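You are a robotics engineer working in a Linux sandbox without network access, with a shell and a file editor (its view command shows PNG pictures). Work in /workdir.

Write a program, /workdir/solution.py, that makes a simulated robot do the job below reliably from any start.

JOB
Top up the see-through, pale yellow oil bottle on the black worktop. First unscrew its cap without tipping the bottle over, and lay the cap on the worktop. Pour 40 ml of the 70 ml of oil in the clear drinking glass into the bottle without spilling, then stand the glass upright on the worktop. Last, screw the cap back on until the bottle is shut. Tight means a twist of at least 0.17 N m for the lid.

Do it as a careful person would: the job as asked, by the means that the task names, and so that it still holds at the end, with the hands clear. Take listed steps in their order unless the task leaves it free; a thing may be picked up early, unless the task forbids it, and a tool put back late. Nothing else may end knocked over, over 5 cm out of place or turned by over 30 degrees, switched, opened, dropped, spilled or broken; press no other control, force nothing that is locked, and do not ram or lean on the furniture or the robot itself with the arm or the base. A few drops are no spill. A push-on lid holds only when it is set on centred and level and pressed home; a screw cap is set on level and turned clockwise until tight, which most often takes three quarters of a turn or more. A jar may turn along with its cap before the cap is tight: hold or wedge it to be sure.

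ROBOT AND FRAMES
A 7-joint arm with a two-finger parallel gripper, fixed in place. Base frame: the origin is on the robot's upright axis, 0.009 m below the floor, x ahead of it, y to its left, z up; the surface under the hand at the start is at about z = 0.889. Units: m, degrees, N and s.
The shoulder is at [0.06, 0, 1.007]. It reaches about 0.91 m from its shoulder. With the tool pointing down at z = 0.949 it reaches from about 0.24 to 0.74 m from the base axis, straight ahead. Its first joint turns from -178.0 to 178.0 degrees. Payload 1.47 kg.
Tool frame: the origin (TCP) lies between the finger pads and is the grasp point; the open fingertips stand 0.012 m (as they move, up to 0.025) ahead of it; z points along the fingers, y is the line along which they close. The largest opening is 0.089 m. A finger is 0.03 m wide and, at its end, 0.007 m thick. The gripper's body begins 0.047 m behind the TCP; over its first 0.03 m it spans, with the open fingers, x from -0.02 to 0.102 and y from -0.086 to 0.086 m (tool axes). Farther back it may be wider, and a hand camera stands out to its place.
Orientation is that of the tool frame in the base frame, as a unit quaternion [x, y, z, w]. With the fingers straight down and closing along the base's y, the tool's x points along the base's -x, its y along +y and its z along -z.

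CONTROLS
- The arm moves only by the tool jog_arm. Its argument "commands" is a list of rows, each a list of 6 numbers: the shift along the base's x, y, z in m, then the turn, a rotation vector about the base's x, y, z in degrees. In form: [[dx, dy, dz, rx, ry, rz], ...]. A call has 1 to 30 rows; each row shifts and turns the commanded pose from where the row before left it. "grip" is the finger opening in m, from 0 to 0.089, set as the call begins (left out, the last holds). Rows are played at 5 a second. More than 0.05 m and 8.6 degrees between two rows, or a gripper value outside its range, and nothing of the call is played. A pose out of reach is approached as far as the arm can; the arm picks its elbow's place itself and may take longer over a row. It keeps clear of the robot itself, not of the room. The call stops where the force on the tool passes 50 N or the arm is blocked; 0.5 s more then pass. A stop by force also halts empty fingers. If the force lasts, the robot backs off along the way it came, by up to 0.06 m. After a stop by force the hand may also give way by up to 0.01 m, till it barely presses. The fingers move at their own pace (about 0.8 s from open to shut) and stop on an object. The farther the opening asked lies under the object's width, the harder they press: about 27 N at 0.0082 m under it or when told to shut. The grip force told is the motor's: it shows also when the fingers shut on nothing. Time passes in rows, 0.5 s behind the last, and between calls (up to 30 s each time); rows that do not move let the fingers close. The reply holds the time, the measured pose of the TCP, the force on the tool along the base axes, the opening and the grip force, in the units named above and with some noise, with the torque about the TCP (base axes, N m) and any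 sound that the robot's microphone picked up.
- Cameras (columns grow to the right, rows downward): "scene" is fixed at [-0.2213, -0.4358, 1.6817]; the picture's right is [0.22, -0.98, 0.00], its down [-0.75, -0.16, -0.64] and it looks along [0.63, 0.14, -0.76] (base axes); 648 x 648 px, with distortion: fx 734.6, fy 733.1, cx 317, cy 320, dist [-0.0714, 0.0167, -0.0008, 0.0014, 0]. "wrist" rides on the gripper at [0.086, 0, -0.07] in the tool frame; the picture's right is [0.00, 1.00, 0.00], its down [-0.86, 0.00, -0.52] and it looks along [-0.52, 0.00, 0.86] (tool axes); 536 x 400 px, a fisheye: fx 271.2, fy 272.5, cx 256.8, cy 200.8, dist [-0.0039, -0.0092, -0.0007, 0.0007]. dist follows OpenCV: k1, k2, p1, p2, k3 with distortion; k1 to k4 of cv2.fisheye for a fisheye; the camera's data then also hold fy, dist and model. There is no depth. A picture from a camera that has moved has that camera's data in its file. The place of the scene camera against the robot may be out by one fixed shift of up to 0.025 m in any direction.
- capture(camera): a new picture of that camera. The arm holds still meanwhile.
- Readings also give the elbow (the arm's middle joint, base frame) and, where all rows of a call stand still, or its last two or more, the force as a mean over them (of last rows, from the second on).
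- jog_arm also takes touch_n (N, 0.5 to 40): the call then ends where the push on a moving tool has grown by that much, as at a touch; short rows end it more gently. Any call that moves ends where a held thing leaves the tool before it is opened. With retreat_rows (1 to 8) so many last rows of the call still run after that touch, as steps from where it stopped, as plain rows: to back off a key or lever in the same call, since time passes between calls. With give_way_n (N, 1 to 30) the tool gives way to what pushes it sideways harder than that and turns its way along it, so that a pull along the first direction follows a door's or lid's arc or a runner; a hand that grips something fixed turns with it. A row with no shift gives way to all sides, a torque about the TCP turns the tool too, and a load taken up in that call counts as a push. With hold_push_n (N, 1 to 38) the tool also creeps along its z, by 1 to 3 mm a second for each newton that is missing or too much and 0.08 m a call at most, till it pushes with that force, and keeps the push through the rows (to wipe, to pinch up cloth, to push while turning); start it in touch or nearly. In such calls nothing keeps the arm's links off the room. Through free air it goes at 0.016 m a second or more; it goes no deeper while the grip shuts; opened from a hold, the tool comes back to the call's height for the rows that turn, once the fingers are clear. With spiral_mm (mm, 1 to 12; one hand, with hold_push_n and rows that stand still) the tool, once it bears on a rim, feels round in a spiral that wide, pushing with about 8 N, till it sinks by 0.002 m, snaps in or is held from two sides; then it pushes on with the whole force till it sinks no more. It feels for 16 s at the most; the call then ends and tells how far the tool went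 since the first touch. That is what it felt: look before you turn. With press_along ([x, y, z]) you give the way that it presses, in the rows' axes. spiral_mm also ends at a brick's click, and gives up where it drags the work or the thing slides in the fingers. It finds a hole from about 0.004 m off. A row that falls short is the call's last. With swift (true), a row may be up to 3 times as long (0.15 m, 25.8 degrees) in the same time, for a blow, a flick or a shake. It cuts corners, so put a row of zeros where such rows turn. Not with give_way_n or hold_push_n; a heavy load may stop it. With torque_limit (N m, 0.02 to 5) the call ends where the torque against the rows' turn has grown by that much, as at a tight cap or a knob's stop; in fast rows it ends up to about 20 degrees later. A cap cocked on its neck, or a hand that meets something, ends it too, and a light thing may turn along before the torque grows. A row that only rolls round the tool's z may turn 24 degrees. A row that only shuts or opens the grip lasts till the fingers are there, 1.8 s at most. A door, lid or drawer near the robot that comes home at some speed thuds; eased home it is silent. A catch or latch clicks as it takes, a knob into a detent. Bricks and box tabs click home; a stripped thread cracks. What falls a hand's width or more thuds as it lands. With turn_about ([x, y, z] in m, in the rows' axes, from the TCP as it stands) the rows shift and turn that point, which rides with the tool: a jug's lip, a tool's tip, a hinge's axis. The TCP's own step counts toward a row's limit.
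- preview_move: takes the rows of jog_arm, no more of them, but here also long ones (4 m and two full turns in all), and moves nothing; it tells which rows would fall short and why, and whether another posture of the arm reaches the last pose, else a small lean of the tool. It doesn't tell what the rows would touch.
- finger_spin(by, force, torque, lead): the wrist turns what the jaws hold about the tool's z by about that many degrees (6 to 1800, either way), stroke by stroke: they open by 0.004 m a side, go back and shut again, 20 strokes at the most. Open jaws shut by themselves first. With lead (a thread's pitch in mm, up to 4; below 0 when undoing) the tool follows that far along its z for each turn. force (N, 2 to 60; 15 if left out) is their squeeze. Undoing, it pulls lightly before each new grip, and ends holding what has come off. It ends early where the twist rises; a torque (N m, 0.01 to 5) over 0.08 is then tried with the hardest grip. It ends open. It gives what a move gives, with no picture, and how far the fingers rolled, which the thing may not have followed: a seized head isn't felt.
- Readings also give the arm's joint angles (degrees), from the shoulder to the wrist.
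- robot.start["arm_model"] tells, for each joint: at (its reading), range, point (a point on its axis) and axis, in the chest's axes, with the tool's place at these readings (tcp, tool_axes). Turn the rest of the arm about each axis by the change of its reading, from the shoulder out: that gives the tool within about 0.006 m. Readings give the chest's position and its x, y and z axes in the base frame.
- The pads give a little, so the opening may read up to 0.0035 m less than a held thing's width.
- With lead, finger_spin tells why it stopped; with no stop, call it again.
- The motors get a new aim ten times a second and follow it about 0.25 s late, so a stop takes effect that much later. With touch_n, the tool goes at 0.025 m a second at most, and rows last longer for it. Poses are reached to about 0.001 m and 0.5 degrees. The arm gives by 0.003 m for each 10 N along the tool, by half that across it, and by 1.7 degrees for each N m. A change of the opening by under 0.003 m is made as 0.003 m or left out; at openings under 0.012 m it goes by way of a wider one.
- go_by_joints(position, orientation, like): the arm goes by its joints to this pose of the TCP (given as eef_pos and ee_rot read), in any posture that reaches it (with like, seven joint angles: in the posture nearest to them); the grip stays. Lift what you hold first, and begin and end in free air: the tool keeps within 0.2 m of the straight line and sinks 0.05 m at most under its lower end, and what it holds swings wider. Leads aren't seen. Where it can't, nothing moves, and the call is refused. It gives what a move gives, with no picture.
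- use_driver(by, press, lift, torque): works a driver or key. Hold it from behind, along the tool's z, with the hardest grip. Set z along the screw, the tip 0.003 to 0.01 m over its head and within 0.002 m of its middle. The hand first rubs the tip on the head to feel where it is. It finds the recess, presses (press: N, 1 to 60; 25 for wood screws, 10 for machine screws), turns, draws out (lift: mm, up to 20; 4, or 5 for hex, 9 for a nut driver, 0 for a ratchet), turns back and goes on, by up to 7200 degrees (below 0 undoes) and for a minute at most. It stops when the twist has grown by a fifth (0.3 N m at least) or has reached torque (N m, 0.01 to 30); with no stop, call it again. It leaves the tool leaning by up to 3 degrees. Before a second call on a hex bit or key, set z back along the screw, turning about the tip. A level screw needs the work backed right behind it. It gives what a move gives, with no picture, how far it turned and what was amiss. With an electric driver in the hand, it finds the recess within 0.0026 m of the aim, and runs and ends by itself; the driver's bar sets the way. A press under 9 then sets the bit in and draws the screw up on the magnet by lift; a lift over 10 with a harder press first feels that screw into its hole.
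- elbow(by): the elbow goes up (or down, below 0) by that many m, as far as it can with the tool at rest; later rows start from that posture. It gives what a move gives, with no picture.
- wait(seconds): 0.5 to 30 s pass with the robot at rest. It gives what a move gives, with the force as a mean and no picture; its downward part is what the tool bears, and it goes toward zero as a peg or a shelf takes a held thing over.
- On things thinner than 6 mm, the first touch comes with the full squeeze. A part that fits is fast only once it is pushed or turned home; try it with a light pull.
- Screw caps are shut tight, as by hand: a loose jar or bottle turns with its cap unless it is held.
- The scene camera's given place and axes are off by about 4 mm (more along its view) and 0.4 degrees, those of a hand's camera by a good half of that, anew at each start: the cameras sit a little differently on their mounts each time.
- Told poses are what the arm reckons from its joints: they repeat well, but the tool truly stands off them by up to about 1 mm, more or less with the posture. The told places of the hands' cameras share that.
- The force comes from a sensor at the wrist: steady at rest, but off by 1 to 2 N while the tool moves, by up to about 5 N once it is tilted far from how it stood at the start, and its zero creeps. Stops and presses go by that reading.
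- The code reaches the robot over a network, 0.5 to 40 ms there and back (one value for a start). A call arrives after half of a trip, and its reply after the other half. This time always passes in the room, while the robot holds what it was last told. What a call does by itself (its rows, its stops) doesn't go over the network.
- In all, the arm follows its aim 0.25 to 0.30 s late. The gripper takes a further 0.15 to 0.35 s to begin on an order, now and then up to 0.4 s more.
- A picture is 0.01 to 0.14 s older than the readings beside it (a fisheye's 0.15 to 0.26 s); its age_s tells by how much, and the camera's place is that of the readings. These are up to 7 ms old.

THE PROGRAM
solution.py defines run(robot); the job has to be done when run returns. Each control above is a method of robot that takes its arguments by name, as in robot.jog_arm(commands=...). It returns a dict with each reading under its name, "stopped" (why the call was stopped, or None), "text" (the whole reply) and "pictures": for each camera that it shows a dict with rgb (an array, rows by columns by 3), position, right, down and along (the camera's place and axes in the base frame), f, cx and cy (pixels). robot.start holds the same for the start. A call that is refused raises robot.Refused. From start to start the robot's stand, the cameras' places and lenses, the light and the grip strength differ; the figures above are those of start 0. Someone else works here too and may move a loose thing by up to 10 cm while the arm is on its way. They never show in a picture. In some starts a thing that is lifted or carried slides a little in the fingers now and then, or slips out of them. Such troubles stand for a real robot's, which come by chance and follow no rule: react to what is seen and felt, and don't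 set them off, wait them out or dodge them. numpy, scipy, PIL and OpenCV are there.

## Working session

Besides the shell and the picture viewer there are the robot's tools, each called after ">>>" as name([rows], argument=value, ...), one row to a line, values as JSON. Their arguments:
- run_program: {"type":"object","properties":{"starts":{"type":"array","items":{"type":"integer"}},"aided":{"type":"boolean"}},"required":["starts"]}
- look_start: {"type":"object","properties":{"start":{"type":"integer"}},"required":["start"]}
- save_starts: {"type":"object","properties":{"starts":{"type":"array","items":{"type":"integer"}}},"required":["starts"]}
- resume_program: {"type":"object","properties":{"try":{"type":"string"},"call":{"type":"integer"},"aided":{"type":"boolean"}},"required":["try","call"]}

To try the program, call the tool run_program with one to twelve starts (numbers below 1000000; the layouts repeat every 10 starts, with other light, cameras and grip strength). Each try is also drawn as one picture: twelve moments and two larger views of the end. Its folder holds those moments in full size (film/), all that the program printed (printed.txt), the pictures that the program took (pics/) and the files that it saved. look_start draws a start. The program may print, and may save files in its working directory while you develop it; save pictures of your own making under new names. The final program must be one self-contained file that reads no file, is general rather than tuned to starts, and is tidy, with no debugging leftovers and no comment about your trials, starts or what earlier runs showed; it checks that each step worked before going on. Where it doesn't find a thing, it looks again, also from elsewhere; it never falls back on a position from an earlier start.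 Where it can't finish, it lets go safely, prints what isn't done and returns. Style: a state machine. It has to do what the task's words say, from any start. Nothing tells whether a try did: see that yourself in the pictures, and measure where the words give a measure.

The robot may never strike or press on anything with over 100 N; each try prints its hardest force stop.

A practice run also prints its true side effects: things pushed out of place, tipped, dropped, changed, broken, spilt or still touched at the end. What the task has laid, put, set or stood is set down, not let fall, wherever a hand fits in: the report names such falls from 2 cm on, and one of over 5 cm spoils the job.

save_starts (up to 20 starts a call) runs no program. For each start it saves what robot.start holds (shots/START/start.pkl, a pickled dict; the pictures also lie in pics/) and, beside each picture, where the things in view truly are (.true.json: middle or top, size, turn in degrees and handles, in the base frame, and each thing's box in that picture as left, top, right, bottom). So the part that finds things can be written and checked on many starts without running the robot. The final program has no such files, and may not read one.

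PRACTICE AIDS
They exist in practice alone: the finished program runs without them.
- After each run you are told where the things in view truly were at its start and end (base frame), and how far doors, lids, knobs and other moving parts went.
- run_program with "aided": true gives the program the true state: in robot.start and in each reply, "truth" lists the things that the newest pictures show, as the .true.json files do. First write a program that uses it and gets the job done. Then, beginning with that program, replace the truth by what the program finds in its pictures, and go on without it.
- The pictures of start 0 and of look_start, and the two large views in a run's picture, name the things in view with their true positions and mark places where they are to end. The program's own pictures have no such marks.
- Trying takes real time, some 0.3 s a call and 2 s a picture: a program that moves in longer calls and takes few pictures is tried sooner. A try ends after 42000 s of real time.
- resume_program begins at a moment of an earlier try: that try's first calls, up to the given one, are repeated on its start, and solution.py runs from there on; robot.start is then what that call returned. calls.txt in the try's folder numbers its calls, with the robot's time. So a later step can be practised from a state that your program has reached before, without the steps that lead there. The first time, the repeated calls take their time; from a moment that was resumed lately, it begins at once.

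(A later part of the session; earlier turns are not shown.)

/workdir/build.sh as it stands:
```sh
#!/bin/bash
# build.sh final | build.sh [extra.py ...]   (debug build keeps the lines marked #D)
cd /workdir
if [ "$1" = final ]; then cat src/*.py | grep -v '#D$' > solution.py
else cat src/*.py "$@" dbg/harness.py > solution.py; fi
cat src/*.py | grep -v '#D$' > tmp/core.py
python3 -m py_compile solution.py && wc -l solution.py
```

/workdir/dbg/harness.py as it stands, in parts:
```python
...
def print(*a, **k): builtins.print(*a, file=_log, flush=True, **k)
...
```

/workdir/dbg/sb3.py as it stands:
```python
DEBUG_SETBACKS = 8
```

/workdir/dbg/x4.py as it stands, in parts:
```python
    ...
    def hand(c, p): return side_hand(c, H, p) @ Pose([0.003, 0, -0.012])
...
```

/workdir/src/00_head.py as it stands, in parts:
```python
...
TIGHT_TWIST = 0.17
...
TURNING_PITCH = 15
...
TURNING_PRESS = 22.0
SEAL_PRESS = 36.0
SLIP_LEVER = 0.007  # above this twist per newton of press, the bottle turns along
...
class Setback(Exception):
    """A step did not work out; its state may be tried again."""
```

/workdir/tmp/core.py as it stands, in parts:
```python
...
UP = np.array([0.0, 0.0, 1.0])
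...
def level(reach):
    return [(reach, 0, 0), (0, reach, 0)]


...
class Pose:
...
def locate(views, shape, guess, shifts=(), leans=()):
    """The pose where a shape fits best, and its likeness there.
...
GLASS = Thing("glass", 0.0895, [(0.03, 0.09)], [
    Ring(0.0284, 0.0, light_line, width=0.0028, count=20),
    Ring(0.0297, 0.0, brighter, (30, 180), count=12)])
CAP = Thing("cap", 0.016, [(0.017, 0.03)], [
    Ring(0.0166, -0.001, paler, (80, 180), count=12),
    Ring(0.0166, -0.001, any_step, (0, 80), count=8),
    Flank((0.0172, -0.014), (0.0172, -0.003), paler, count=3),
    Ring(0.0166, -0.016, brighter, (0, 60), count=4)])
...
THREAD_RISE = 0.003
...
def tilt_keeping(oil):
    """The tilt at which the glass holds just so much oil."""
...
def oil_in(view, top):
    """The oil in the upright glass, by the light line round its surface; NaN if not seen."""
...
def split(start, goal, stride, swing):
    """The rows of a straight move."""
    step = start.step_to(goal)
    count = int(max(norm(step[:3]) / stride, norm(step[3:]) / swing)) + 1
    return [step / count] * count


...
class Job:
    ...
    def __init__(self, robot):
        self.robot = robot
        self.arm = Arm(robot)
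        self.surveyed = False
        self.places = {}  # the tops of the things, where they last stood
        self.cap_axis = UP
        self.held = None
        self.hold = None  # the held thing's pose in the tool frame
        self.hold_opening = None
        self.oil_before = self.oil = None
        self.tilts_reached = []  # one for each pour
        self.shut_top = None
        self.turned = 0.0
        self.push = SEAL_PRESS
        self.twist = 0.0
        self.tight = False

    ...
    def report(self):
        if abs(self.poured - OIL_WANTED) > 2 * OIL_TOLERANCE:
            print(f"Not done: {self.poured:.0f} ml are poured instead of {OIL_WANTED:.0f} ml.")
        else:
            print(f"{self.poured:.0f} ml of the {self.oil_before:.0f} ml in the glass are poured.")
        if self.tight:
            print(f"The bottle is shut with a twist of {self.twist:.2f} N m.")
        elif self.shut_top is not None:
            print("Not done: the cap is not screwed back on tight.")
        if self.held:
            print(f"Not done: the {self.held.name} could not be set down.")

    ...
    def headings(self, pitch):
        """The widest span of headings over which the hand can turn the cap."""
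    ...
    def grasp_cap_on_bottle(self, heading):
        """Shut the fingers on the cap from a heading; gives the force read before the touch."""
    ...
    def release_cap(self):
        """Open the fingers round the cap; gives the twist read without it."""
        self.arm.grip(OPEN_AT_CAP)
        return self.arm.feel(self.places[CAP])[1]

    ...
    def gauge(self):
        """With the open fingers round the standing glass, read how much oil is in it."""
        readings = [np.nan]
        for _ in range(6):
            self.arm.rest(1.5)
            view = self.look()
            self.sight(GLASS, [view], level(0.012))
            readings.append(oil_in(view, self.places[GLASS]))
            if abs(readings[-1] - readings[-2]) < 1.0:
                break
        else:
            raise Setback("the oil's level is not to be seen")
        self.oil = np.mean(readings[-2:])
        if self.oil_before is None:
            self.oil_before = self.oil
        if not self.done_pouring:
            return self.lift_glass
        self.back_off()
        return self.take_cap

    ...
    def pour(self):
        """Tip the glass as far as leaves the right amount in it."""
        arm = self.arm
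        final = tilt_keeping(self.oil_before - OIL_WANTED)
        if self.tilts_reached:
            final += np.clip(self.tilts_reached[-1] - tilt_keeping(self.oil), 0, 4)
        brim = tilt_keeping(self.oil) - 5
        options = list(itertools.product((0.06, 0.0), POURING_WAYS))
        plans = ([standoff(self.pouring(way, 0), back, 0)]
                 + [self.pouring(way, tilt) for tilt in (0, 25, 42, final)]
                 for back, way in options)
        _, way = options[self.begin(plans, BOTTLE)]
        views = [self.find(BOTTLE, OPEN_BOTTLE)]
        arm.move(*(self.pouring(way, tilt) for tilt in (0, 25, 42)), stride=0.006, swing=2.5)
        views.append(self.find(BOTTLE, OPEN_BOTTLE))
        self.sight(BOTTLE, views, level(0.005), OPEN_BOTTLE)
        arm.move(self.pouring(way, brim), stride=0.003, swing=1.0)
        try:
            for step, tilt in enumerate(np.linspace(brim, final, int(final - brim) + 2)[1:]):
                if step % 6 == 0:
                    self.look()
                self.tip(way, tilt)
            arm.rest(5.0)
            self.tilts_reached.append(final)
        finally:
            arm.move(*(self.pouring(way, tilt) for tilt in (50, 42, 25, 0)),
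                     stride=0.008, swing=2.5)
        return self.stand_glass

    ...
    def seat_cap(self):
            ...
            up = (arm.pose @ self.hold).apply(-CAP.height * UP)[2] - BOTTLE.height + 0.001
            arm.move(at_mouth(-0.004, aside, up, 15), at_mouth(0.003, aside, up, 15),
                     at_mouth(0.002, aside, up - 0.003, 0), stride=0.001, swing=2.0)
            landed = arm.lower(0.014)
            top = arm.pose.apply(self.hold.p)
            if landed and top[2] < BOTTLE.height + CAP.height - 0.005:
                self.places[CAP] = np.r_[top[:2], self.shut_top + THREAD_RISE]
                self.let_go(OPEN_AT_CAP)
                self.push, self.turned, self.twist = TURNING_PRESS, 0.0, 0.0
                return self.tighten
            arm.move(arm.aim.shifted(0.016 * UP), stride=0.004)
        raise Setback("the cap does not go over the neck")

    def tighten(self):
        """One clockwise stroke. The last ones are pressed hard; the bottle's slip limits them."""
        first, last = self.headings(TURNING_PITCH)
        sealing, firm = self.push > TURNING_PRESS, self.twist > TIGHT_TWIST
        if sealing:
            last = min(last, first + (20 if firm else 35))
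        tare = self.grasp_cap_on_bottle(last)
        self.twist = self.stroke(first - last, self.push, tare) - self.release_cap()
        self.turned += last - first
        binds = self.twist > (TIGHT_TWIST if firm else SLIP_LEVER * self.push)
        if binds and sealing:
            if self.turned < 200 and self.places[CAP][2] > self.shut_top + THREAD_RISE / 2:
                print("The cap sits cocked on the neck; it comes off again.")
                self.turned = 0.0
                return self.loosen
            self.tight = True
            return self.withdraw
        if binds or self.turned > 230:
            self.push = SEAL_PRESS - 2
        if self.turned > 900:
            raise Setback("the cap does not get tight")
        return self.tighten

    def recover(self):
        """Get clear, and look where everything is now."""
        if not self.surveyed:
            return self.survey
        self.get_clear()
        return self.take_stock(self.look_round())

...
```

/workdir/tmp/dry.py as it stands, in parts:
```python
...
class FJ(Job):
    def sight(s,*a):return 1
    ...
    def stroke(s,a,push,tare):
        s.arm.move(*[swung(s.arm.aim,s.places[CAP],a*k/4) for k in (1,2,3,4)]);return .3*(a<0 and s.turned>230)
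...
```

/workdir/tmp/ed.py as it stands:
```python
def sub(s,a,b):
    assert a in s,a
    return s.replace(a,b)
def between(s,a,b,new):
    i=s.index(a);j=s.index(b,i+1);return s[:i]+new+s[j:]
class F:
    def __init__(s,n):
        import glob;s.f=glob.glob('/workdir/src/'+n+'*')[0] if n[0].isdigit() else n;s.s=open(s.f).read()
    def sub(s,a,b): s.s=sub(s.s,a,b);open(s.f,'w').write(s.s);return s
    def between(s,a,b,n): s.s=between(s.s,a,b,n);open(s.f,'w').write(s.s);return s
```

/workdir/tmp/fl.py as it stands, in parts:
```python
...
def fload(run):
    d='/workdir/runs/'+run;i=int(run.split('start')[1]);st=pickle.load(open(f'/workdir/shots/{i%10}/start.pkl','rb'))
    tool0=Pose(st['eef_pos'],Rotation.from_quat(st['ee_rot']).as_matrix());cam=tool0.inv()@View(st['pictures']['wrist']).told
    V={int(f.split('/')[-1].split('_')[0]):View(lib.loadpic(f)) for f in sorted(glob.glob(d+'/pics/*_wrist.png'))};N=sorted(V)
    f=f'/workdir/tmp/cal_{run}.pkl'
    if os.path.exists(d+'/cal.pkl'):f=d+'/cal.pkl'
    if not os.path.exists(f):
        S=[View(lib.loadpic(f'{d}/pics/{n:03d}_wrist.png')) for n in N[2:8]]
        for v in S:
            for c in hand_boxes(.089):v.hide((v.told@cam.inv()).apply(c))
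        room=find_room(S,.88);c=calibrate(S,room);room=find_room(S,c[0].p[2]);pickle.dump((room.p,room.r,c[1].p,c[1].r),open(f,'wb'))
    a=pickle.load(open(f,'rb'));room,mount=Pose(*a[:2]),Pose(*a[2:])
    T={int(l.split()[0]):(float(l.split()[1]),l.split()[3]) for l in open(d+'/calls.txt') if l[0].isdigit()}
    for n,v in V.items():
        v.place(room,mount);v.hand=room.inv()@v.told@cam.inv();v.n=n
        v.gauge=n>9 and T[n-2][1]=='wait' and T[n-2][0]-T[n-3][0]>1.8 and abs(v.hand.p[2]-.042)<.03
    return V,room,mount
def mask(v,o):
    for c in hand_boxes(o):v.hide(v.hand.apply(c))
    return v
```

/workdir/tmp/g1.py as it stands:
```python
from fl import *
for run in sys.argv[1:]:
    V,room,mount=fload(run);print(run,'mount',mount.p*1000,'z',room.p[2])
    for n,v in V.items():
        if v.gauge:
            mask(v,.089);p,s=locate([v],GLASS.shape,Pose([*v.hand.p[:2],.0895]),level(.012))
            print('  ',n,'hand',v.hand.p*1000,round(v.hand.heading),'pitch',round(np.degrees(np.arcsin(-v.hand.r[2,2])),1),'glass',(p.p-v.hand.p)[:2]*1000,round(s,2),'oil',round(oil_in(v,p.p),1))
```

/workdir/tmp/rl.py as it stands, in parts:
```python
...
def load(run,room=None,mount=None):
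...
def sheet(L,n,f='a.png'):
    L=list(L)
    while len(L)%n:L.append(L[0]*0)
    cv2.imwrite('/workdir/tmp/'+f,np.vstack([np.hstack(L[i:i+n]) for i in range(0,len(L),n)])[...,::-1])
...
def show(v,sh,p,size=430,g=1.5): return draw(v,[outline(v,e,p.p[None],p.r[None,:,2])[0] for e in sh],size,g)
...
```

```bash
cd /workdir/tmp && ls ../runs/027_start126/pics | grep wrist.png | cut -c1-3 | tr '\n' ' '; echo; grep capture ../runs/027_start126/calls.txt | cut -d' ' -f1 | tr '\n' ' '; python3 - <<'P'
from ed import *
F('fl.py').sub("    for n,v in V.items():\n","    C=[n for n in T if T[n][1]=='capture'];del C[1];V=dict(zip(C,[V[n] for n in N[1:]]))\n    for n,v in V.items():\n")
P
echo; python3 g1.py 027_start126 027_start129 027_start121 027_start125
```

```text
000 002 006 010 013 017 020 024 028 031 035 077 081 111 114 141 144 172 175 203 206 230 234 241 253 261 268 273 278 281 284 287 292 296 300 304 307 315 324 332 340 347 350 357 361 366 369 372 375 378 386 389 413 416 442 445 468 472 494 498 524 527 
2 3 6 9 12 15 18 21 24 27 30 64 67 92 95 118 121 146 149 174 177 199 202 209 220 228 234 239 243 246 249 252 257 260 264 267 270 278 286 294 301 307 310 317 320 325 328 331 334 337 344 347 370 373 398 401 423 426 448 451 476 479 
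027_start126 mount [1.0842 1.0138 1.6752] z 0.8738941969183711
   243 hand [ 165.7231 -327.0701   42.4286] 75 pitch 20.2 glass [-0.4235  1.3129] 0.39 oil 69.4
   246 hand [ 165.7231 -327.0701   42.4286] 75 pitch 20.2 glass [-0.4447  1.3129] 0.4 oil 69.4
   249 hand [ 165.7231 -327.0701   42.4286] 75 pitch 20.2 glass [-0.4941  1.2   ] 0.39 oil 69.4
   252 hand [ 165.7235 -327.0669   42.4297] 75 pitch 20.2 glass [-0.4024  1.1576] 0.39 oil 69.4
   307 hand [ 167.9128 -322.3203   42.6984] 75 pitch 20.4 glass [-0.8894 -0.8047] 0.45 oil 23.4
   310 hand [ 167.9128 -322.3203   42.6984] 75 pitch 20.4 glass [-0.7553 -0.8894] 0.46 oil 23.4
027_start129 mount [-2.3379  5.2547  2.8937] z 0.8901832244517804
   228 hand [ 156.6269 -323.7523   42.5178] 75 pitch 20.1 glass [-0.6706 -1.2918] 0.42 oil 73.2
   231 hand [ 156.6269 -323.7523   42.5178] 75 pitch 20.1 glass [-0.5365 -1.2353] 0.41 oil 72.0
   290 hand [ 151.2279 -328.6648   42.4532] 75 pitch 20.1 glass [-0.0141  0.1341] 0.36 oil 32.8
   316 hand [ 152.2062 -326.8408   43.1863] 75 pitch 20.2 glass [-1.4118 -2.6824] 0.42 oil 36.5
   319 hand [ 152.2062 -326.8408   43.1863] 75 pitch 20.2 glass [-1.3129 -2.7529] 0.42 oil 36.5
   359 hand [ 149.6882 -331.0037   43.2706] 75 pitch 20.2 glass [-0.0353  0.3882] 0.33 oil 28.5
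   385 hand [ 149.6672 -329.3375   43.2455] 75 pitch 20.3 glass [ 0.     -1.8353] 0.38 oil 29.5
   388 hand [ 149.671  -329.3407   43.2447] 75 pitch 20.3 glass [ 0.     -1.8353] 0.4 oil 29.5
027_start121 mount [-2.6427  3.8837 -8.2261] z 0.8826447712597507
   219 hand [ 155.4757 -317.5846   44.0033] 75 pitch 20.3 glass [0.1286 0.5571] 0.67 oil 70.2
   222 hand [ 155.4774 -317.5873   44.0026] 75 pitch 20.3 glass [0.1286 0.5657] 0.68 oil 70.2
   276 hand [ 154.5112 -317.5101   43.7842] 75 pitch 18.3 glass [0.1714 0.72  ] 0.68 oil 28.2
   279 hand [ 154.5162 -317.5115   43.7841] 75 pitch 18.3 glass [0.2057 0.6943] 0.68 oil 28.2
027_start125 mount [ 1.5414  3.7899 -0.0845] z 0.8792090873884802
   233 hand [ 159.9772 -322.5108   42.4202] 75 pitch 20.2 glass [ 0.5925 -2.5875] 0.47 oil 72.8
   236 hand [ 159.9797 -322.5119   42.42  ] 75 pitch 20.2 glass [ 0.6075 -2.6025] 0.46 oil 73.2
   291 hand [ 157.5908 -321.9816   42.5107] 74 pitch 19.9 glass [ 0.3675 -0.615 ] 0.51 oil 33.5
   294 hand [ 157.6552 -322.0597   42.5107] 74 pitch 19.9 glass [ 0.3225 -0.585 ] 0.5 oil 33.5
```

```bash
cd /workdir/tmp && cat > g2.py <<'P'
from fl import *
L=[]
for run,ns in (('027_start126',(243,307)),('027_start129',(228,385)),('027_start121',(219,276))):
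    V,room,mount=fload(run)
    for n in ns:
        v=mask(V[n],.089);p,s=locate([v],GLASS.shape,Pose([*v.hand.p[:2],.0895]),level(.012))
        q,s2=locate([v],GLASS.shape,p,.008*np.eye(3));print(run,n,round(s,2),round(s2,2),(q.p-p.p)*1000,oil_in(v,p.p),oil_in(v,q.p))
        L.append(show(v,GLASS.shape[:1],p,size=480,g=1.8))
sheet(L[0::2]+L[1::2],3)
P
python3 g2.py
```

```text
027_start126 243 0.39 0.68 [-0.3055 -1.5055  1.9127] 69.42396322889932 69.42396322889932
027_start126 307 0.45 0.66 [ 0.2545 -2.3636  2.2909] 23.366269540373068 25.293018544046436
027_start129 228 0.42 0.67 [ 0.6667  2.1267 -1.6867] 73.17798780373367 70.54578595055311
027_start129 385 0.38 0.61 [ 0.7667  2.1067 -1.92  ] 29.5155103102576 27.233701718515363
027_start121 219 0.67 0.69 [-0.072 -0.12   0.44 ] 70.17142807735196 69.7974872476099
027_start121 276 0.68 0.68 [-0.008 -0.112  0.232] 28.20928430866054 28.20928430866054
```

View /workdir/tmp/a.png

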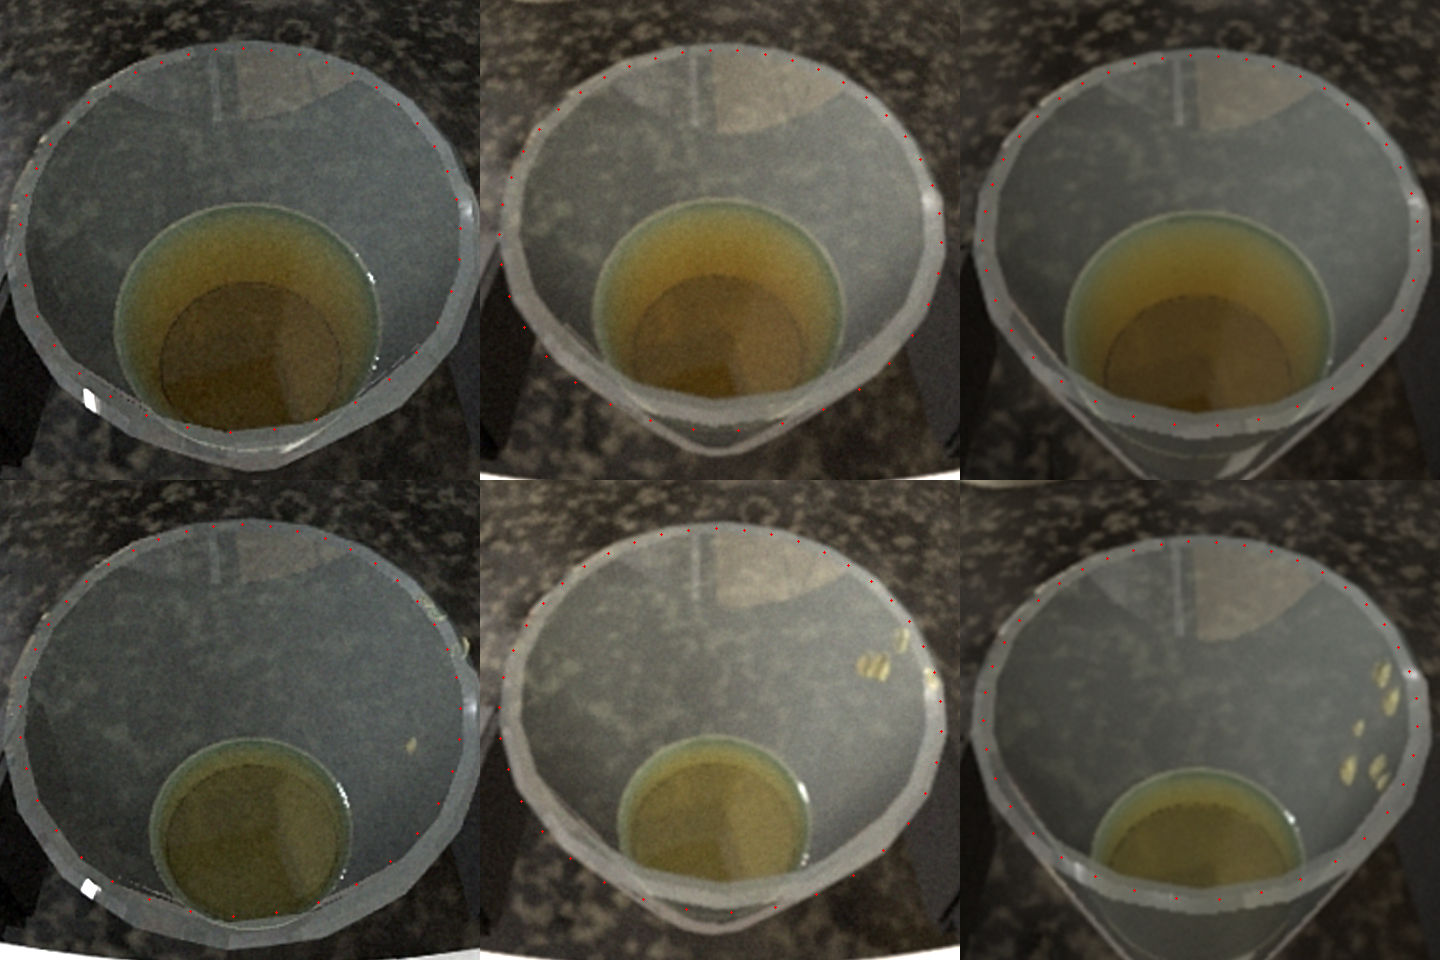

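```bash
cd /workdir/tmp && cat > g3.py <<'P'
from fl import *
import re
from multiprocessing import Pool
def one(d):
    run=d.split('/')[-1];V,room,mount=fload(run);o=[]
    for n,v in V.items():
        if v.gauge:
            mask(v,.089);g=Pose([*v.hand.p[:2],.0895]);p,s=locate([v],GLASS.shape,g,level(.012));q,s2=locate([v],GLASS.shape,g,np.diag([.012,.012,.005]))
            o.append(f'{oil_in(v,p.p):.1f}>{oil_in(v,q.p):.1f}({1000*q.p[2]-89.5:+.1f},{s2:.2f})')
    return run[:3]+run[9:]+' '+' '.join(o[:2]+o[2:-2][1::2]+o[-2:])
if __name__=='__main__':
    cv2.setNumThreads(1)
    for r in Pool(4).map(one,sorted(sum([glob.glob(f'/workdir/runs/{p}*') for p in sys.argv[1:]],[]))):print(r)
P
nproc; OMP_NUM_THREADS=1 timeout 570 python3 g3.py 023 026 027
```

```text
2
023100 70.2>69.8(-0.4,0.67) 70.2>69.8(-0.3,0.66) 31.2>31.2(-0.5,0.65) 31.5>31.2(-0.5,0.66)
023101 70.9>70.2(-1.0,0.68) 70.5>70.2(-0.9,0.66) 29.5>29.2(-0.8,0.67) 29.5>29.5(-0.9,0.67)
023102 70.2>70.2(+0.4,0.67) 69.8>69.8(+0.3,0.68) 28.2>28.2(+0.2,0.66) 28.2>28.2(+0.1,0.66)
023103 70.5>70.5(+0.2,0.66) 69.8>70.2(+0.2,0.66) 28.5>28.5(-0.2,0.68) 28.9>28.9(-0.2,0.69)
023104 70.9>69.8(+0.9,0.69) 70.9>69.8(+0.9,0.69) 31.5>31.2(+0.4,0.66) 31.2>31.2(+0.4,0.66)
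023105 70.9>70.5(+0.2,0.67) 70.5>70.5(+0.5,0.68) 32.1>31.8(+0.3,0.65) 31.8>31.5(+0.3,0.65)
023106 70.5>70.2(-0.7,0.67) 70.5>70.2(-0.7,0.67) 28.9>28.5(-0.6,0.68) 28.9>28.5(-0.7,0.68)
023107 70.5>70.2(+0.4,0.65) 70.5>70.2(+0.5,0.65) 36.1>35.8(+0.6,0.65) 28.5>28.2(+0.6,0.59) 28.5>28.5(+0.6,0.59)
023108 71.3>70.2(+1.4,0.67) 71.3>70.2(+1.4,0.68) 29.2>28.9(+1.1,0.66) 29.2>28.2(+1.0,0.68)
023109 70.2>70.5(-0.3,0.65) 69.8>70.2(-0.2,0.65) 29.8>29.8(-0.1,0.65) 29.8>30.2(-0.1,0.65)
026100 70.2>70.2(+0.1,0.66) 70.5>70.2(+0.1,0.66) 70.5>70.2(+0.3,0.67) 70.2>69.8(+0.1,0.66) 69.8>69.8(+0.0,0.66) 30.5>30.2(+0.4,0.65) 30.5>30.2(+0.3,0.66)
026103 70.5>70.5(+0.2,0.65) 70.5>70.5(+0.2,0.65) 32.1>32.1(+0.2,0.66) 32.1>32.1(+0.1,0.66)
026110 69.8>70.5(-0.5,0.72) 70.5>70.2(-0.6,0.71) 30.8>31.2(-0.4,0.70) 30.8>31.2(-0.5,0.70)
026111 70.2>70.2(+0.4,0.68) 70.2>70.2(+0.4,0.68) 70.5>70.2(+0.4,0.70) 70.9>70.2(+0.9,0.69) 30.2>30.5(+0.5,0.59) 30.2>30.8(+0.5,0.58)
026112 70.9>70.2(+1.0,0.64) 71.3>69.8(+1.1,0.64) 30.5>31.2(+1.6,0.67) 30.5>30.5(+1.4,0.66)
026113 70.5>70.5(-0.3,0.64) 70.5>70.5(-0.5,0.65) 29.2>29.5(-0.5,0.64) 29.2>28.9(-0.7,0.64)
026114 70.2>69.8(-1.1,0.68) 70.2>69.8(-1.2,0.69) 31.2>30.2(-0.8,0.64) 30.5>30.2(-0.8,0.65)
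026115 70.5>70.2(+0.4,0.67) 70.2>69.8(+0.3,0.67) 70.2>70.5(+0.2,0.68) 29.5>29.5(+0.3,0.70) 29.5>29.5(+0.4,0.69)
026116 70.5>70.2(-0.6,0.68) 70.5>70.2(-0.7,0.69) 29.2>28.9(-0.3,0.68) 28.9>29.2(-0.4,0.68)
026117 71.3>70.5(+0.7,0.65) 71.3>70.2(+0.8,0.66) 32.5>31.5(+1.0,0.66) 32.5>31.5(+0.9,0.66)
026118 70.2>69.8(+0.4,0.66) 70.5>70.2(+0.2,0.66) 31.2>30.8(+0.5,0.63) 31.2>30.8(+0.6,0.64)
026119 70.9>70.5(-0.7,0.66) 70.5>70.5(-0.6,0.66) 70.5>70.5(-0.6,0.68) 70.9>70.2(-0.8,0.69) 70.2>69.8(-0.7,0.68) 70.5>70.2(-0.7,0.67) 30.8>31.2(-0.5,0.65) 30.5>30.8(-0.5,0.65)
027120 70.5>70.5(+0.1,0.66) 70.5>70.5(+0.0,0.66) 31.8>31.8(-0.1,0.69) 31.2>31.5(-0.0,0.68)
027121 70.2>70.2(+0.5,0.69) 70.2>70.2(+0.5,0.69) 28.2>28.2(+0.2,0.68) 28.2>27.9(+0.2,0.68)
027122 70.5>69.8(+0.3,0.66) 70.5>70.5(+0.6,0.66) 30.8>30.8(+0.2,0.69) 30.8>30.8(+0.2,0.69)
027123 70.9>69.8(+0.7,0.66) 70.9>70.2(+0.6,0.66) 31.8>30.8(+1.0,0.65) 31.8>30.8(+1.2,0.64)
027124 70.2>69.8(+0.3,0.69) 70.2>69.8(+0.2,0.69) 30.5>30.5(-0.1,0.66) 30.5>30.5(-0.1,0.66)
027125 72.8>70.5(-1.8,0.67) 73.2>70.5(-1.7,0.67) 33.5>32.8(-1.4,0.70) 33.5>32.8(-1.5,0.70)
027126 69.4>69.4(+1.9,0.68) 69.4>69.1(+1.9,0.69) 69.4>69.1(+1.9,0.67) 23.4>25.6(+2.2,0.66) 23.4>25.6(+2.2,0.65)
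027127 70.2>69.8(+0.3,0.69) 69.8>69.8(+0.2,0.69) 29.2>28.5(+0.5,0.68) 29.2>28.9(+0.5,0.68)
027128 69.8>70.2(-0.5,0.69) 70.2>70.2(-0.5,0.69) 70.2>70.2(-0.6,0.67) 31.5>31.5(-0.4,0.65) 31.2>31.5(-0.5,0.66)
027129 73.2>70.5(-1.7,0.67) 72.0>70.5(-1.6,0.67) 36.5>31.5(-2.0,0.64) 28.5>27.6(-1.9,0.60) 29.5>27.2(-1.9,0.61) 29.5>27.2(-1.9,0.60)
027130 70.5>70.2(+0.4,0.68) 70.5>70.2(+0.5,0.68) 31.5>31.8(+0.8,0.63) 31.5>32.1(+0.9,0.66)
027131 70.2>70.9(+0.6,0.68) 70.2>70.5(+0.7,0.68) 29.2>28.9(+0.2,0.69) 29.2>28.9(+0.2,0.69)
```

```bash
cd /workdir/tmp && cat > g4.py <<'P'
from fl import *
rows=[]
for d in sorted(sum([glob.glob(f'/workdir/runs/{p}*') for p in sys.argv[1:]],[])):
    run=d.split('/')[-1];V,room,mount=fload(run);rec=pickle.load(open(d+'/rec.pkl','rb'));S=pickle.load(open(d+'/states.pkl','rb'))
    R=lambda r:Rotation.from_quat(r['ee_rot']).as_matrix();tl=lambda z:np.degrees(np.arccos(z[2]))
    for i,r in enumerate(rec):
        if r['tag']=='lift_glass' and r['args'].get('grip')==0: z0=R(rec[i+2]).T@UP;op0=rec[i+2]['opening'];mx=0
        if r['tag']=='pour' and 'ee_rot' in r: mx=max(mx,tl(R(r)@z0))
        if r['call']=='wait' and r['args']['seconds']==5:
            st=S[min(n for n in S if n>r['n'])][2];h=st['hold'][2][:,2]
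            v=mask(V[min(n for n in V if n>r['n'] and V[n].gauge)],.089);q,_=locate([v],GLASS.shape,Pose([*v.hand.p[:2],.0895]),np.diag([.012,.012,.005]));oil=oil_in(v,q.p)
            t=tilt_keeping(oil);rows.append([st['tilt_reached']-t,tl(R(r)@h)-t,tl(R(r)@z0)-t,mx-t])
            print(run,f"oil {oil:.1f} aim {st['tilt_reached']:.1f} minus true: aim/meas with lean/meas kin/max kin",np.round(rows[-1],2),'dop',round(1000*(r['opening']-op0),1))
a=np.array(rows);print(np.median(a,0),1.48*np.median(abs(a-np.median(a,0)),0),a.std(0))
P
OMP_NUM_THREADS=1 timeout 570 python3 g4.py 023 026
```

```text
023_start100 oil 31.2 aim 71.9 minus true: aim/meas with lean/meas kin/max kin [ 0.37 -0.11 -2.1  -2.1 ] dop 1.0
023_start101 oil 29.2 aim 71.7 minus true: aim/meas with lean/meas kin/max kin [-0.58 -0.32 -0.26 -0.11] dop -0.5
023_start102 oil 28.2 aim 72.0 minus true: aim/meas with lean/meas kin/max kin [-0.67 -0.57 -0.57 -0.57] dop 0.0
023_start103 oil 28.5 aim 71.9 minus true: aim/meas with lean/meas kin/max kin [-0.62 -0.44 -0.44 -0.31] dop 0.0
023_start104 oil 31.2 aim 71.7 minus true: aim/meas with lean/meas kin/max kin [ 0.16 -0.29 -1.02 -1.02] dop -1.5
023_start105 oil 31.8 aim 71.6 minus true: aim/meas with lean/meas kin/max kin [ 0.33 -0.05 -0.05 -0.05] dop 0.0
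023_start106 oil 28.5 aim 71.8 minus true: aim/meas with lean/meas kin/max kin [-0.76 -0.44 -0.44 -0.44] dop 0.0
023_start107 oil 35.8 aim 71.8 minus true: aim/meas with lean/meas kin/max kin [1.91 1.58 1.43 1.43] dop -1.2
023_start107 oil 28.2 aim 73.8 minus true: aim/meas with lean/meas kin/max kin [1.15 1.02 1.06 1.15] dop -0.4
023_start108 oil 28.9 aim 71.5 minus true: aim/meas with lean/meas kin/max kin [-0.91 -0.46 -0.46 -0.46] dop 0.0
023_start109 oil 29.8 aim 72.0 minus true: aim/meas with lean/meas kin/max kin [-0.05 -0.1  -1.09 -1.09] dop -0.6
026_start100 oil 30.2 aim 71.8 minus true: aim/meas with lean/meas kin/max kin [-0.07 -0.16 -0.16 -0.16] dop 0.0
026_start103 oil 32.1 aim 71.9 minus true: aim/meas with lean/meas kin/max kin [0.73 0.85 0.17 0.17] dop -1.2
026_start110 oil 31.2 aim 71.9 minus true: aim/meas with lean/meas kin/max kin [0.37 0.34 0.34 0.34] dop 0.0
026_start111 oil 30.5 aim 71.9 minus true: aim/meas with lean/meas kin/max kin [ 0.12  0.26 -0.4  -0.4 ] dop -0.3
026_start112 oil 31.2 aim 71.6 minus true: aim/meas with lean/meas kin/max kin [0.09 0.2  0.2  0.2 ] dop 0.0
026_start113 oil 29.5 aim 71.8 minus true: aim/meas with lean/meas kin/max kin [-0.39  0.11  0.11  0.11] dop 0.0
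026_start114 oil 30.2 aim 71.9 minus true: aim/meas with lean/meas kin/max kin [-0.   -0.36 -0.36 -0.36] dop 0.0
026_start115 oil 29.5 aim 71.8 minus true: aim/meas with lean/meas kin/max kin [-0.32 -0.14 -0.14  0.01] dop 0.0
026_start116 oil 28.9 aim 71.8 minus true: aim/meas with lean/meas kin/max kin [-0.63 -0.18 -0.18 -0.18] dop -0.3
026_start117 oil 31.5 aim 71.5 minus true: aim/meas with lean/meas kin/max kin [ 0.07 -0.4  -0.4  -0.4 ] dop 0.0
026_start118 oil 30.8 aim 71.9 minus true: aim/meas with lean/meas kin/max kin [ 0.24  0.42 -0.88 -0.88] dop -1.8
026_start119 oil 31.2 aim 71.7 minus true: aim/meas with lean/meas kin/max kin [ 0.16  0.25 -0.42 -0.42] dop -0.4
[ 0.0704 -0.1091 -0.3553 -0.3079] [0.4386 0.4522 0.3162 0.3891] [0.6341 0.5184 0.6874 0.6968]
```

```bash
cd /workdir && cp -r src src_v027 && cd tmp && python3 - <<'P'
from ed import *
f=F('50')
f.sub("self.sight(GLASS, [view], level(0.012))","self.sight(GLASS, [view], np.diag([0.012, 0.012, 0.005]))")
f.sub('''            final += np.clip(self.tilts_reached[-1] - tilt_keeping(self.oil), 0, 4)
''','''            shortfall = np.clip(self.tilts_reached[-1] - tilt_keeping(self.oil), 0, 4)
            final += shortfall * (1 - 0.5 ** len(self.tilts_reached))
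''')
f.sub('''        self.twist = 0.0
        self.tight = False''','''        self.firm_twists = []  # of the strokes that ended against the seal
        self.tight = False''')
f.sub("{self.twist:.2f}","{max(self.firm_twists):.2f}")
f.sub("self.push, self.turned, self.twist = TURNING_PRESS, 0.0, 0.0","self.push, self.turned, self.firm_twists = TURNING_PRESS, 0.0, []")
f.between("    def tighten(self):","    def recover(self):",'''    def tighten(self):
        """One clockwise stroke. The cap is tight once two hard-pressed strokes have ended firm."""
        first, last = self.headings(TURNING_PITCH)
        sealing = self.push > TURNING_PRESS
        if sealing:
            last = min(last, first + (15 if self.firm_twists else 35))
        tare = self.grasp_cap_on_bottle(last)
        twist = self.stroke(first - last, self.push, tare) - self.release_cap()
        self.turned += last - first
        print('   twist', twist, 'push', self.push, 'turned', self.turned, 'rise', self.places[CAP][2] - self.shut_top)  #D
        if sealing and twist > TIGHT_TWIST:
            self.firm_twists.append(twist)
        if len(self.firm_twists) >= 2:
            if self.turned < 215 and self.places[CAP][2] > self.shut_top + THREAD_RISE / 2:
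                print("The cap sits cocked on the neck; it comes off again.")
                self.turned, self.firm_twists = 0.0, []
                return self.loosen
            self.tight = True
            return self.withdraw
        if twist > SLIP_LEVER * self.push or self.turned > 230:
            self.push = SEAL_PRESS - 2
        if self.turned > 900:
            raise Setback("the cap does not get tight")
        return self.tighten

''')
P
cd /workdir && ./build.sh dbg/sb3.py
```

```text
1565 solution.py
```

>>> run_program(starts=[126,129,123,118,124], aided=true)

```text
start 126: the program ran to its end; ended at 694 s after 494 calls; force stops 0; side effects: none; picture: runs/028_start126/film.png
truly, at the start (base frame, m): olive oil bottle middle [0.659, 0.231, 0.983], turned 3.0 degrees; table glass middle [0.512, -0.003, 0.919], turned 3.0 degrees; end worktop top [0.575, 0.003, 0.874], turned -87.0 degrees
truly, at the end (base frame, m): olive oil bottle middle [0.662, 0.235, 0.983], turned -7.0 degrees; table glass middle [0.511, 0.001, 0.919], turned 4.0 degrees; end worktop top [0.575, 0.003, 0.874], turned -87.0 degrees; lid middle [0.662, 0.235, 1.087], turned 67.0 degrees; wooden lid middle [0.478, 0.241, 0.963], turned 3.0 degrees; salt crock middle [0.478, 0.241, 0.911], turned 3.0 degrees

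start 129: the program ran to its end; ended at 700 s after 484 calls; force stops 0; side effects: none; picture: runs/028_start129/film.png
truly, at the start (base frame, m): olive oil bottle middle [0.328, 0.542, 0.998], turned 46.0 degrees; table glass middle [0.38, 0.271, 0.934], turned 46.0 degrees; end worktop top [0.422, 0.318, 0.889], turned -44.0 degrees; lid middle [0.328, 0.542, 1.103], turned 46.0 degrees; wooden lid middle [0.189, 0.426, 0.978], turned 46.0 degrees; souvenir magnet middle [-0.068, 0.419, 1.286], turned -44.0 degrees; calendar magnet middle [-0.073, 0.424, 1.192], turned -44.0 degrees
truly, at the end (base frame, m): olive oil bottle middle [0.324, 0.542, 0.998], turned 34.0 degrees; table glass middle [0.381, 0.266, 0.934], turned 47.0 degrees; end worktop top [0.422, 0.318, 0.889], turned -44.0 degrees; lid middle [0.324, 0.542, 1.103], turned 114.0 degrees; wooden lid middle [0.189, 0.426, 0.978], turned 46.0 degrees; salt crock middle [0.189, 0.426, 0.927], turned 46.0 degrees; kitchen top drawer middle [0.363, 0.387, 0.778], slid to 0.0 (shut 0.0, open 0.405)
truly, parts that move: kitchen top drawer slides from 0 (shut) to 405 (open) mm: 0 at the start, 0 to 0 on the way, 0 at the end; kitchen upper drawer slides from 0 (shut) to 405 (open) mm: 0 at the start, 0 to 0 on the way, 0 at the end; kitchen lower drawer slides from 0 (shut) to 405 (open) mm: 0 at the start, 0 to 0 on the way, 0 at the end

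start 123: the program ran to its end; ended at 700 s after 496 calls; force stops 0; side effects: none; picture: runs/028_start123/film.png
truly, at the start (base frame, m): olive oil bottle middle [0.641, -0.301, 0.997], turned -42.0 degrees; table glass middle [0.372, -0.363, 0.933], turned -42.0 degrees; end worktop top [0.42, -0.403, 0.888], turned -132.0 degrees; souvenir magnet middle [0.504, 0.09, 1.285], turned -132.0 degrees; calendar magnet middle [0.509, 0.096, 1.191], turned -132.0 degrees; wooden lid middle [0.519, -0.166, 0.977], turned -42.0 degrees; lid middle [0.641, -0.301, 1.102], turned -42.0 degrees
truly, at the end (base frame, m): olive oil bottle middle [0.645, -0.298, 0.997], turned -62.0 degrees; table glass middle [0.371, -0.361, 0.933], turned -40.0 degrees; end worktop top [0.42, -0.403, 0.888], turned -132.0 degrees; lid middle [0.645, -0.298, 1.102], turned 17.0 degrees; wooden lid middle [0.519, -0.166, 0.977], turned -42.0 degrees; salt crock middle [0.519, -0.166, 0.926], turned -42.0 degrees; kitchen top drawer middle [0.486, -0.342, 0.777], slid to 0.0 (shut 0.0, open 0.405)
truly, parts that move: kitchen top drawer slides from 0 (shut) to 405 (open) mm: 0 at the start, 0 to 0 on the way, 0 at the end; kitchen upper drawer slides from 0 (shut) to 405 (open) mm: 0 at the start, 0 to 0 on the way, 0 at the end; kitchen lower drawer slides from 0 (shut) to 405 (open) mm: 0 at the start, 0 to 0 on the way, 0 at the end

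start 118: the program ran to its end; ended at 867 s after 567 calls; force stops 0; side effects: none; picture: runs/028_start118/film.png
truly, at the start (base frame, m): olive oil bottle middle [0.564, 0.206, 0.995], turned 5.0 degrees; table glass middle [0.425, -0.032, 0.932], turned 5.0 degrees; end worktop top [0.488, -0.025, 0.886], turned -85.0 degrees; lid middle [0.564, 0.206, 1.1], turned 5.0 degrees; wooden lid middle [0.383, 0.21, 0.976], turned 5.0 degrees; souvenir magnet middle [0.185, 0.374, 1.283], turned -85.0 degrees
truly, at the end (base frame, m): olive oil bottle middle [0.572, 0.213, 0.995], turned -10.0 degrees; table glass middle [0.423, -0.033, 0.932], turned 6.0 degrees; end worktop top [0.488, -0.025, 0.886], turned -85.0 degrees; lid middle [0.572, 0.213, 1.1], turned 39.0 degrees; wooden lid middle [0.383, 0.21, 0.976], turned 5.0 degrees; salt crock middle [0.383, 0.21, 0.924], turned 5.0 degrees; kitchen top drawer middle [0.488, 0.066, 0.775], slid to 0.0 (shut 0.0, open 0.405)
truly, parts that move: kitchen top drawer slides from 0 (shut) to 405 (open) mm: 0 at the start, 0 to 0 on the way, 0 at the end; kitchen upper drawer slides from 0 (shut) to 405 (open) mm: 0 at the start, 0 to 0 on the way, 0 at the end; kitchen lower drawer slides from 0 (shut) to 405 (open) mm: 0 at the start, 0 to 0 on the way, 0 at the end

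start 124: the program ran to its end; ended at 682 s after 489 calls; force stops 0; side effects: none; picture: runs/028_start124/film.png
truly, at the start (base frame, m): olive oil bottle middle [0.393, 0.501, 0.985], turned 39.0 degrees; table glass middle [0.408, 0.225, 0.921], turned 39.0 degrees; end worktop top [0.456, 0.266, 0.876], turned -51.0 degrees
truly, at the end (base frame, m): olive oil bottle middle [0.394, 0.505, 0.985], turned 23.0 degrees; table glass middle [0.412, 0.219, 0.921], turned 39.0 degrees; end worktop top [0.456, 0.266, 0.876], turned -51.0 degrees; lid middle [0.394, 0.505, 1.09], turned 102.0 degrees; wooden lid middle [0.24, 0.404, 0.966], turned 39.0 degrees; salt crock middle [0.24, 0.404, 0.914], turned 39.0 degrees; kitchen top drawer middle [0.407, 0.342, 0.765], slid to 0.0 (shut 0.0, open 0.405)
truly, parts that move: kitchen top drawer slides from 0 (shut) to 405 (open) mm: 0 at the start, 0 to 0 on the way, 0 at the end; kitchen upper drawer slides from 0 (shut) to 405 (open) mm: 0 at the start, 0 to 0 on the way, 0 at the end; kitchen lower drawer slides from 0 (shut) to 405 (open) mm: 0 at the start, 0 to 0 on the way, 0 at the end
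```

```bash
cd /workdir; tmp/brief.sh 5 | sed 's/<lying[^>]*>//g' | cut -c1-900; for s in 126 129 123 118 124; do echo == $s; sed -n '/\[tighten\]/,$p' runs/028_start$s/log.txt | grep -o 'rel [0-9.]*\|twist [-0-9.]\{4\}' | uniq | tr '\n' ' '; echo; done
```

```text
== 028_start118
[survey@0]  [loosen@18] 0.09/36 0.05/22 0.06/22 0.04/22 -0.01/22 0.02/22 [lift_cap@190] [lay_cap@211] <!! call 218 jog_arm stopped: stopped in row 10: the held thing left the tool; the commanded pose is now the measured one> <lay_cap: stopped in row 10: the held thing left the tool; the commanded pose is now the measured one> [recover@218]  [fetch_cap@233] [recover@243]  [fetch_cap@258] [recover@268]  [fetch_cap@283] [recover@294]  [reach_glass@309] [gauge@314] oil 70.0 [lift_glass@320] [pour@328] slid@334 [stand_glass@364] [gauge@370] oil 30.2 [take_cap@377] [seat_cap@393] landed[-0.0009 0.3255 -0.094 0.2242] [tighten@407] 0.05/22 0.02/22 0.02/22 0.03/22 0.24/34 0.35/34 [withdraw@556] <40 ml of the 70 ml in the glass are poured.> <The bottle is shut with a twist of 0.35 N m.> <calls 562 clock None cpu 68>
   min score@call/max err@call: seen bottle 0.48@334/1.4@331; seen glass 0.67@373/1.0@376; seen crock 0.6@18/3.2@283; seen cap 0.47@409/2.0@412; held cap 0.63@213/2.2@213; held glass 0.48@353/1.0@334
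== 028_start123
[survey@0]  [loosen@21] 0.04/36 0.02/22 0.01/22 -0.04/22 0.01/22 0.02/22 [lift_cap@180] [lay_cap@201] [reach_glass@216] [gauge@222] oil 70.0 [lift_glass@228] [pour@236] slid@240 [stand_glass@273] [gauge@279] oil 30.3 [take_cap@286] [seat_cap@303] landed[-0.0008 0.3197 -0.0936 0.2241] [tighten@317] 0.00/22 -0.02/22 0.01/22 0.01/22 0.20/34 0.17/34 0.26/34 [withdraw@491] <40 ml of the 70 ml in the glass are poured.> <The bottle is shut with a twist of 0.26 N m.> <calls 496 clock None cpu 40>
   min score@call/max err@call: seen bottle 0.49@243/3.0@240; seen glass 0.66@225/1.5@225; seen crock 0.61@21/2.9@21; seen cap 0.58@59/2.7@398; held cap 0.58@309/1.5@203; held glass 0.48@270/2.0@240
== 028_start124
[survey@0]  [loosen@21] 0.05/36 0.01/22 -0.03/22 0.04/22 0.02/22 -0.01/22 [lift_cap@198] [lay_cap@219] slid@221 [reach_glass@236] [gauge@242] oil 69.8 [lift_glass@248] [pour@256] [stand_glass@292] [gauge@298] oil 29.4 [take_cap@305] [seat_cap@322] landed[-0.0007 0.3256 -0.0976 0.225 ] [tighten@336] 0.04/22 -0.01/22 0.03/22 0.00/22 0.20/34 0.22/34 [withdraw@484] <40 ml of the 70 ml in the glass are poured.> <The bottle is shut with a twist of 0.22 N m.> <calls 489 clock None cpu 38>
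   min score@call/max err@call: seen bottle 0.49@262/1.6@259; seen glass 0.66@245/1.6@245; seen crock 0.6@21/3.5@21; seen cap 0.48@338/1.7@467; held cap 0.63@221/1.7@230; held glass 0.5@289/1.3@262
== 028_start126
[survey@0]  [loosen@21] 0.06/36 0.04/22 0.03/22 0.09/22 -0.00/22 0.04/22 [lift_cap@194] [lay_cap@215] [reach_glass@231] [gauge@237] oil 69.1 [lift_glass@243] [pour@251] slid@285 [stand_glass@288] slid@291 [gauge@294] oil 26.3 [take_cap@301] [seat_cap@318] landed[-0. 0.3266 -0.0981 0.2247] [tighten@332] 0.01/22 0.05/22 0.00/22 -0.03/22 0.33/34 0.34/34 [withdraw@489] <43 ml of the 69 ml in the glass are poured.> <The bottle is shut with a twist of 0.34 N m.> <calls 494 clock None cpu 41>
   min score@call/max err@call: seen bottle 0.47@258/4.9@255; seen glass 0.67@300/1.9@236; seen crock 0.61@21/3.6@21; seen cap 0.55@362/4.2@385; held cap 0.63@324/2.0@321; held glass 0.49@285/2.6@255
== 028_start129
[survey@0]  [loosen@21] 0.07/36 0.04/22 0.04/22 0.02/22 0.02/22 -0.01/22 [lift_cap@184] [lay_cap@205] [reach_glass@220] [gauge@226] oil 70.5 [lift_glass@232] [pour@240] [stand_glass@277] [gauge@283] oil 30.7 [take_cap@290] [seat_cap@307] landed[-0.0004 0.3164 -0.0967 0.2244] [tighten@321] 0.01/22 0.01/22 0.03/22 0.01/22 0.32/34 0.31/34 [withdraw@479] <40 ml of the 71 ml in the glass are poured.> <The bottle is shut with a twist of 0.32 N m.> <calls 484 clock None cpu 43>
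   min score@call/max err@call: seen bottle 0.47@247/3.2@244; seen glass 0.65@229/1.3@225; seen crock 0.59@21/4.1@21; seen cap 0.44@87/3.2@462; held cap 0.57@207/2.4@313; held glass 0.5@274/2.2@266
== 126
rel 345.0 twist 0.00 rel 285.0 twist 0.04 rel 226.0 twist 0.00 rel 166.0 twist -0.0 rel 107.0 twist 0.33 rel 74.0 twist 0.34 rel 74.0 
== 129
rel 351.0 twist 0.00 rel 292.0 twist 0.01 rel 232.0 twist 0.03 rel 172.0 twist 0.00 rel 113.0 twist 0.31 rel 81.0 twist 0.31 rel 80.0 
== 123
rel 350.0 twist 0.00 rel 290.0 twist -0.0 rel 231.0 twist 0.01 rel 171.0 twist 0.00 rel 111.0 twist 0.19 rel 79.0 twist 0.16 rel 80.0 twist 0.26 rel 79.0 
== 118
rel 319.0 twist 0.05 rel 259.0 twist 0.01 rel 199.0 twist 0.01 rel 138.0 twist 0.02 rel 78.0 twist 0.23 rel 48.0 twist 0.34 rel 49.0 
== 124
rel 349.0 twist 0.03 rel 290.0 twist -0.0 rel 230.0 twist 0.02 rel 170.0 twist 0.00 rel 111.0 twist 0.19 rel 79.0 twist 0.21 rel 79.0 
```

```bash
cd /workdir && ./build.sh final && awk 'length>100' solution.py; grep -n -i 'debug\|#D' solution.py; cp solution.py tmp/final_029.py; md5sum solution.py
```

```text
1465 solution.py
6f6244b6d891f7e3eebf37d25e1a86d0  solution.py
```

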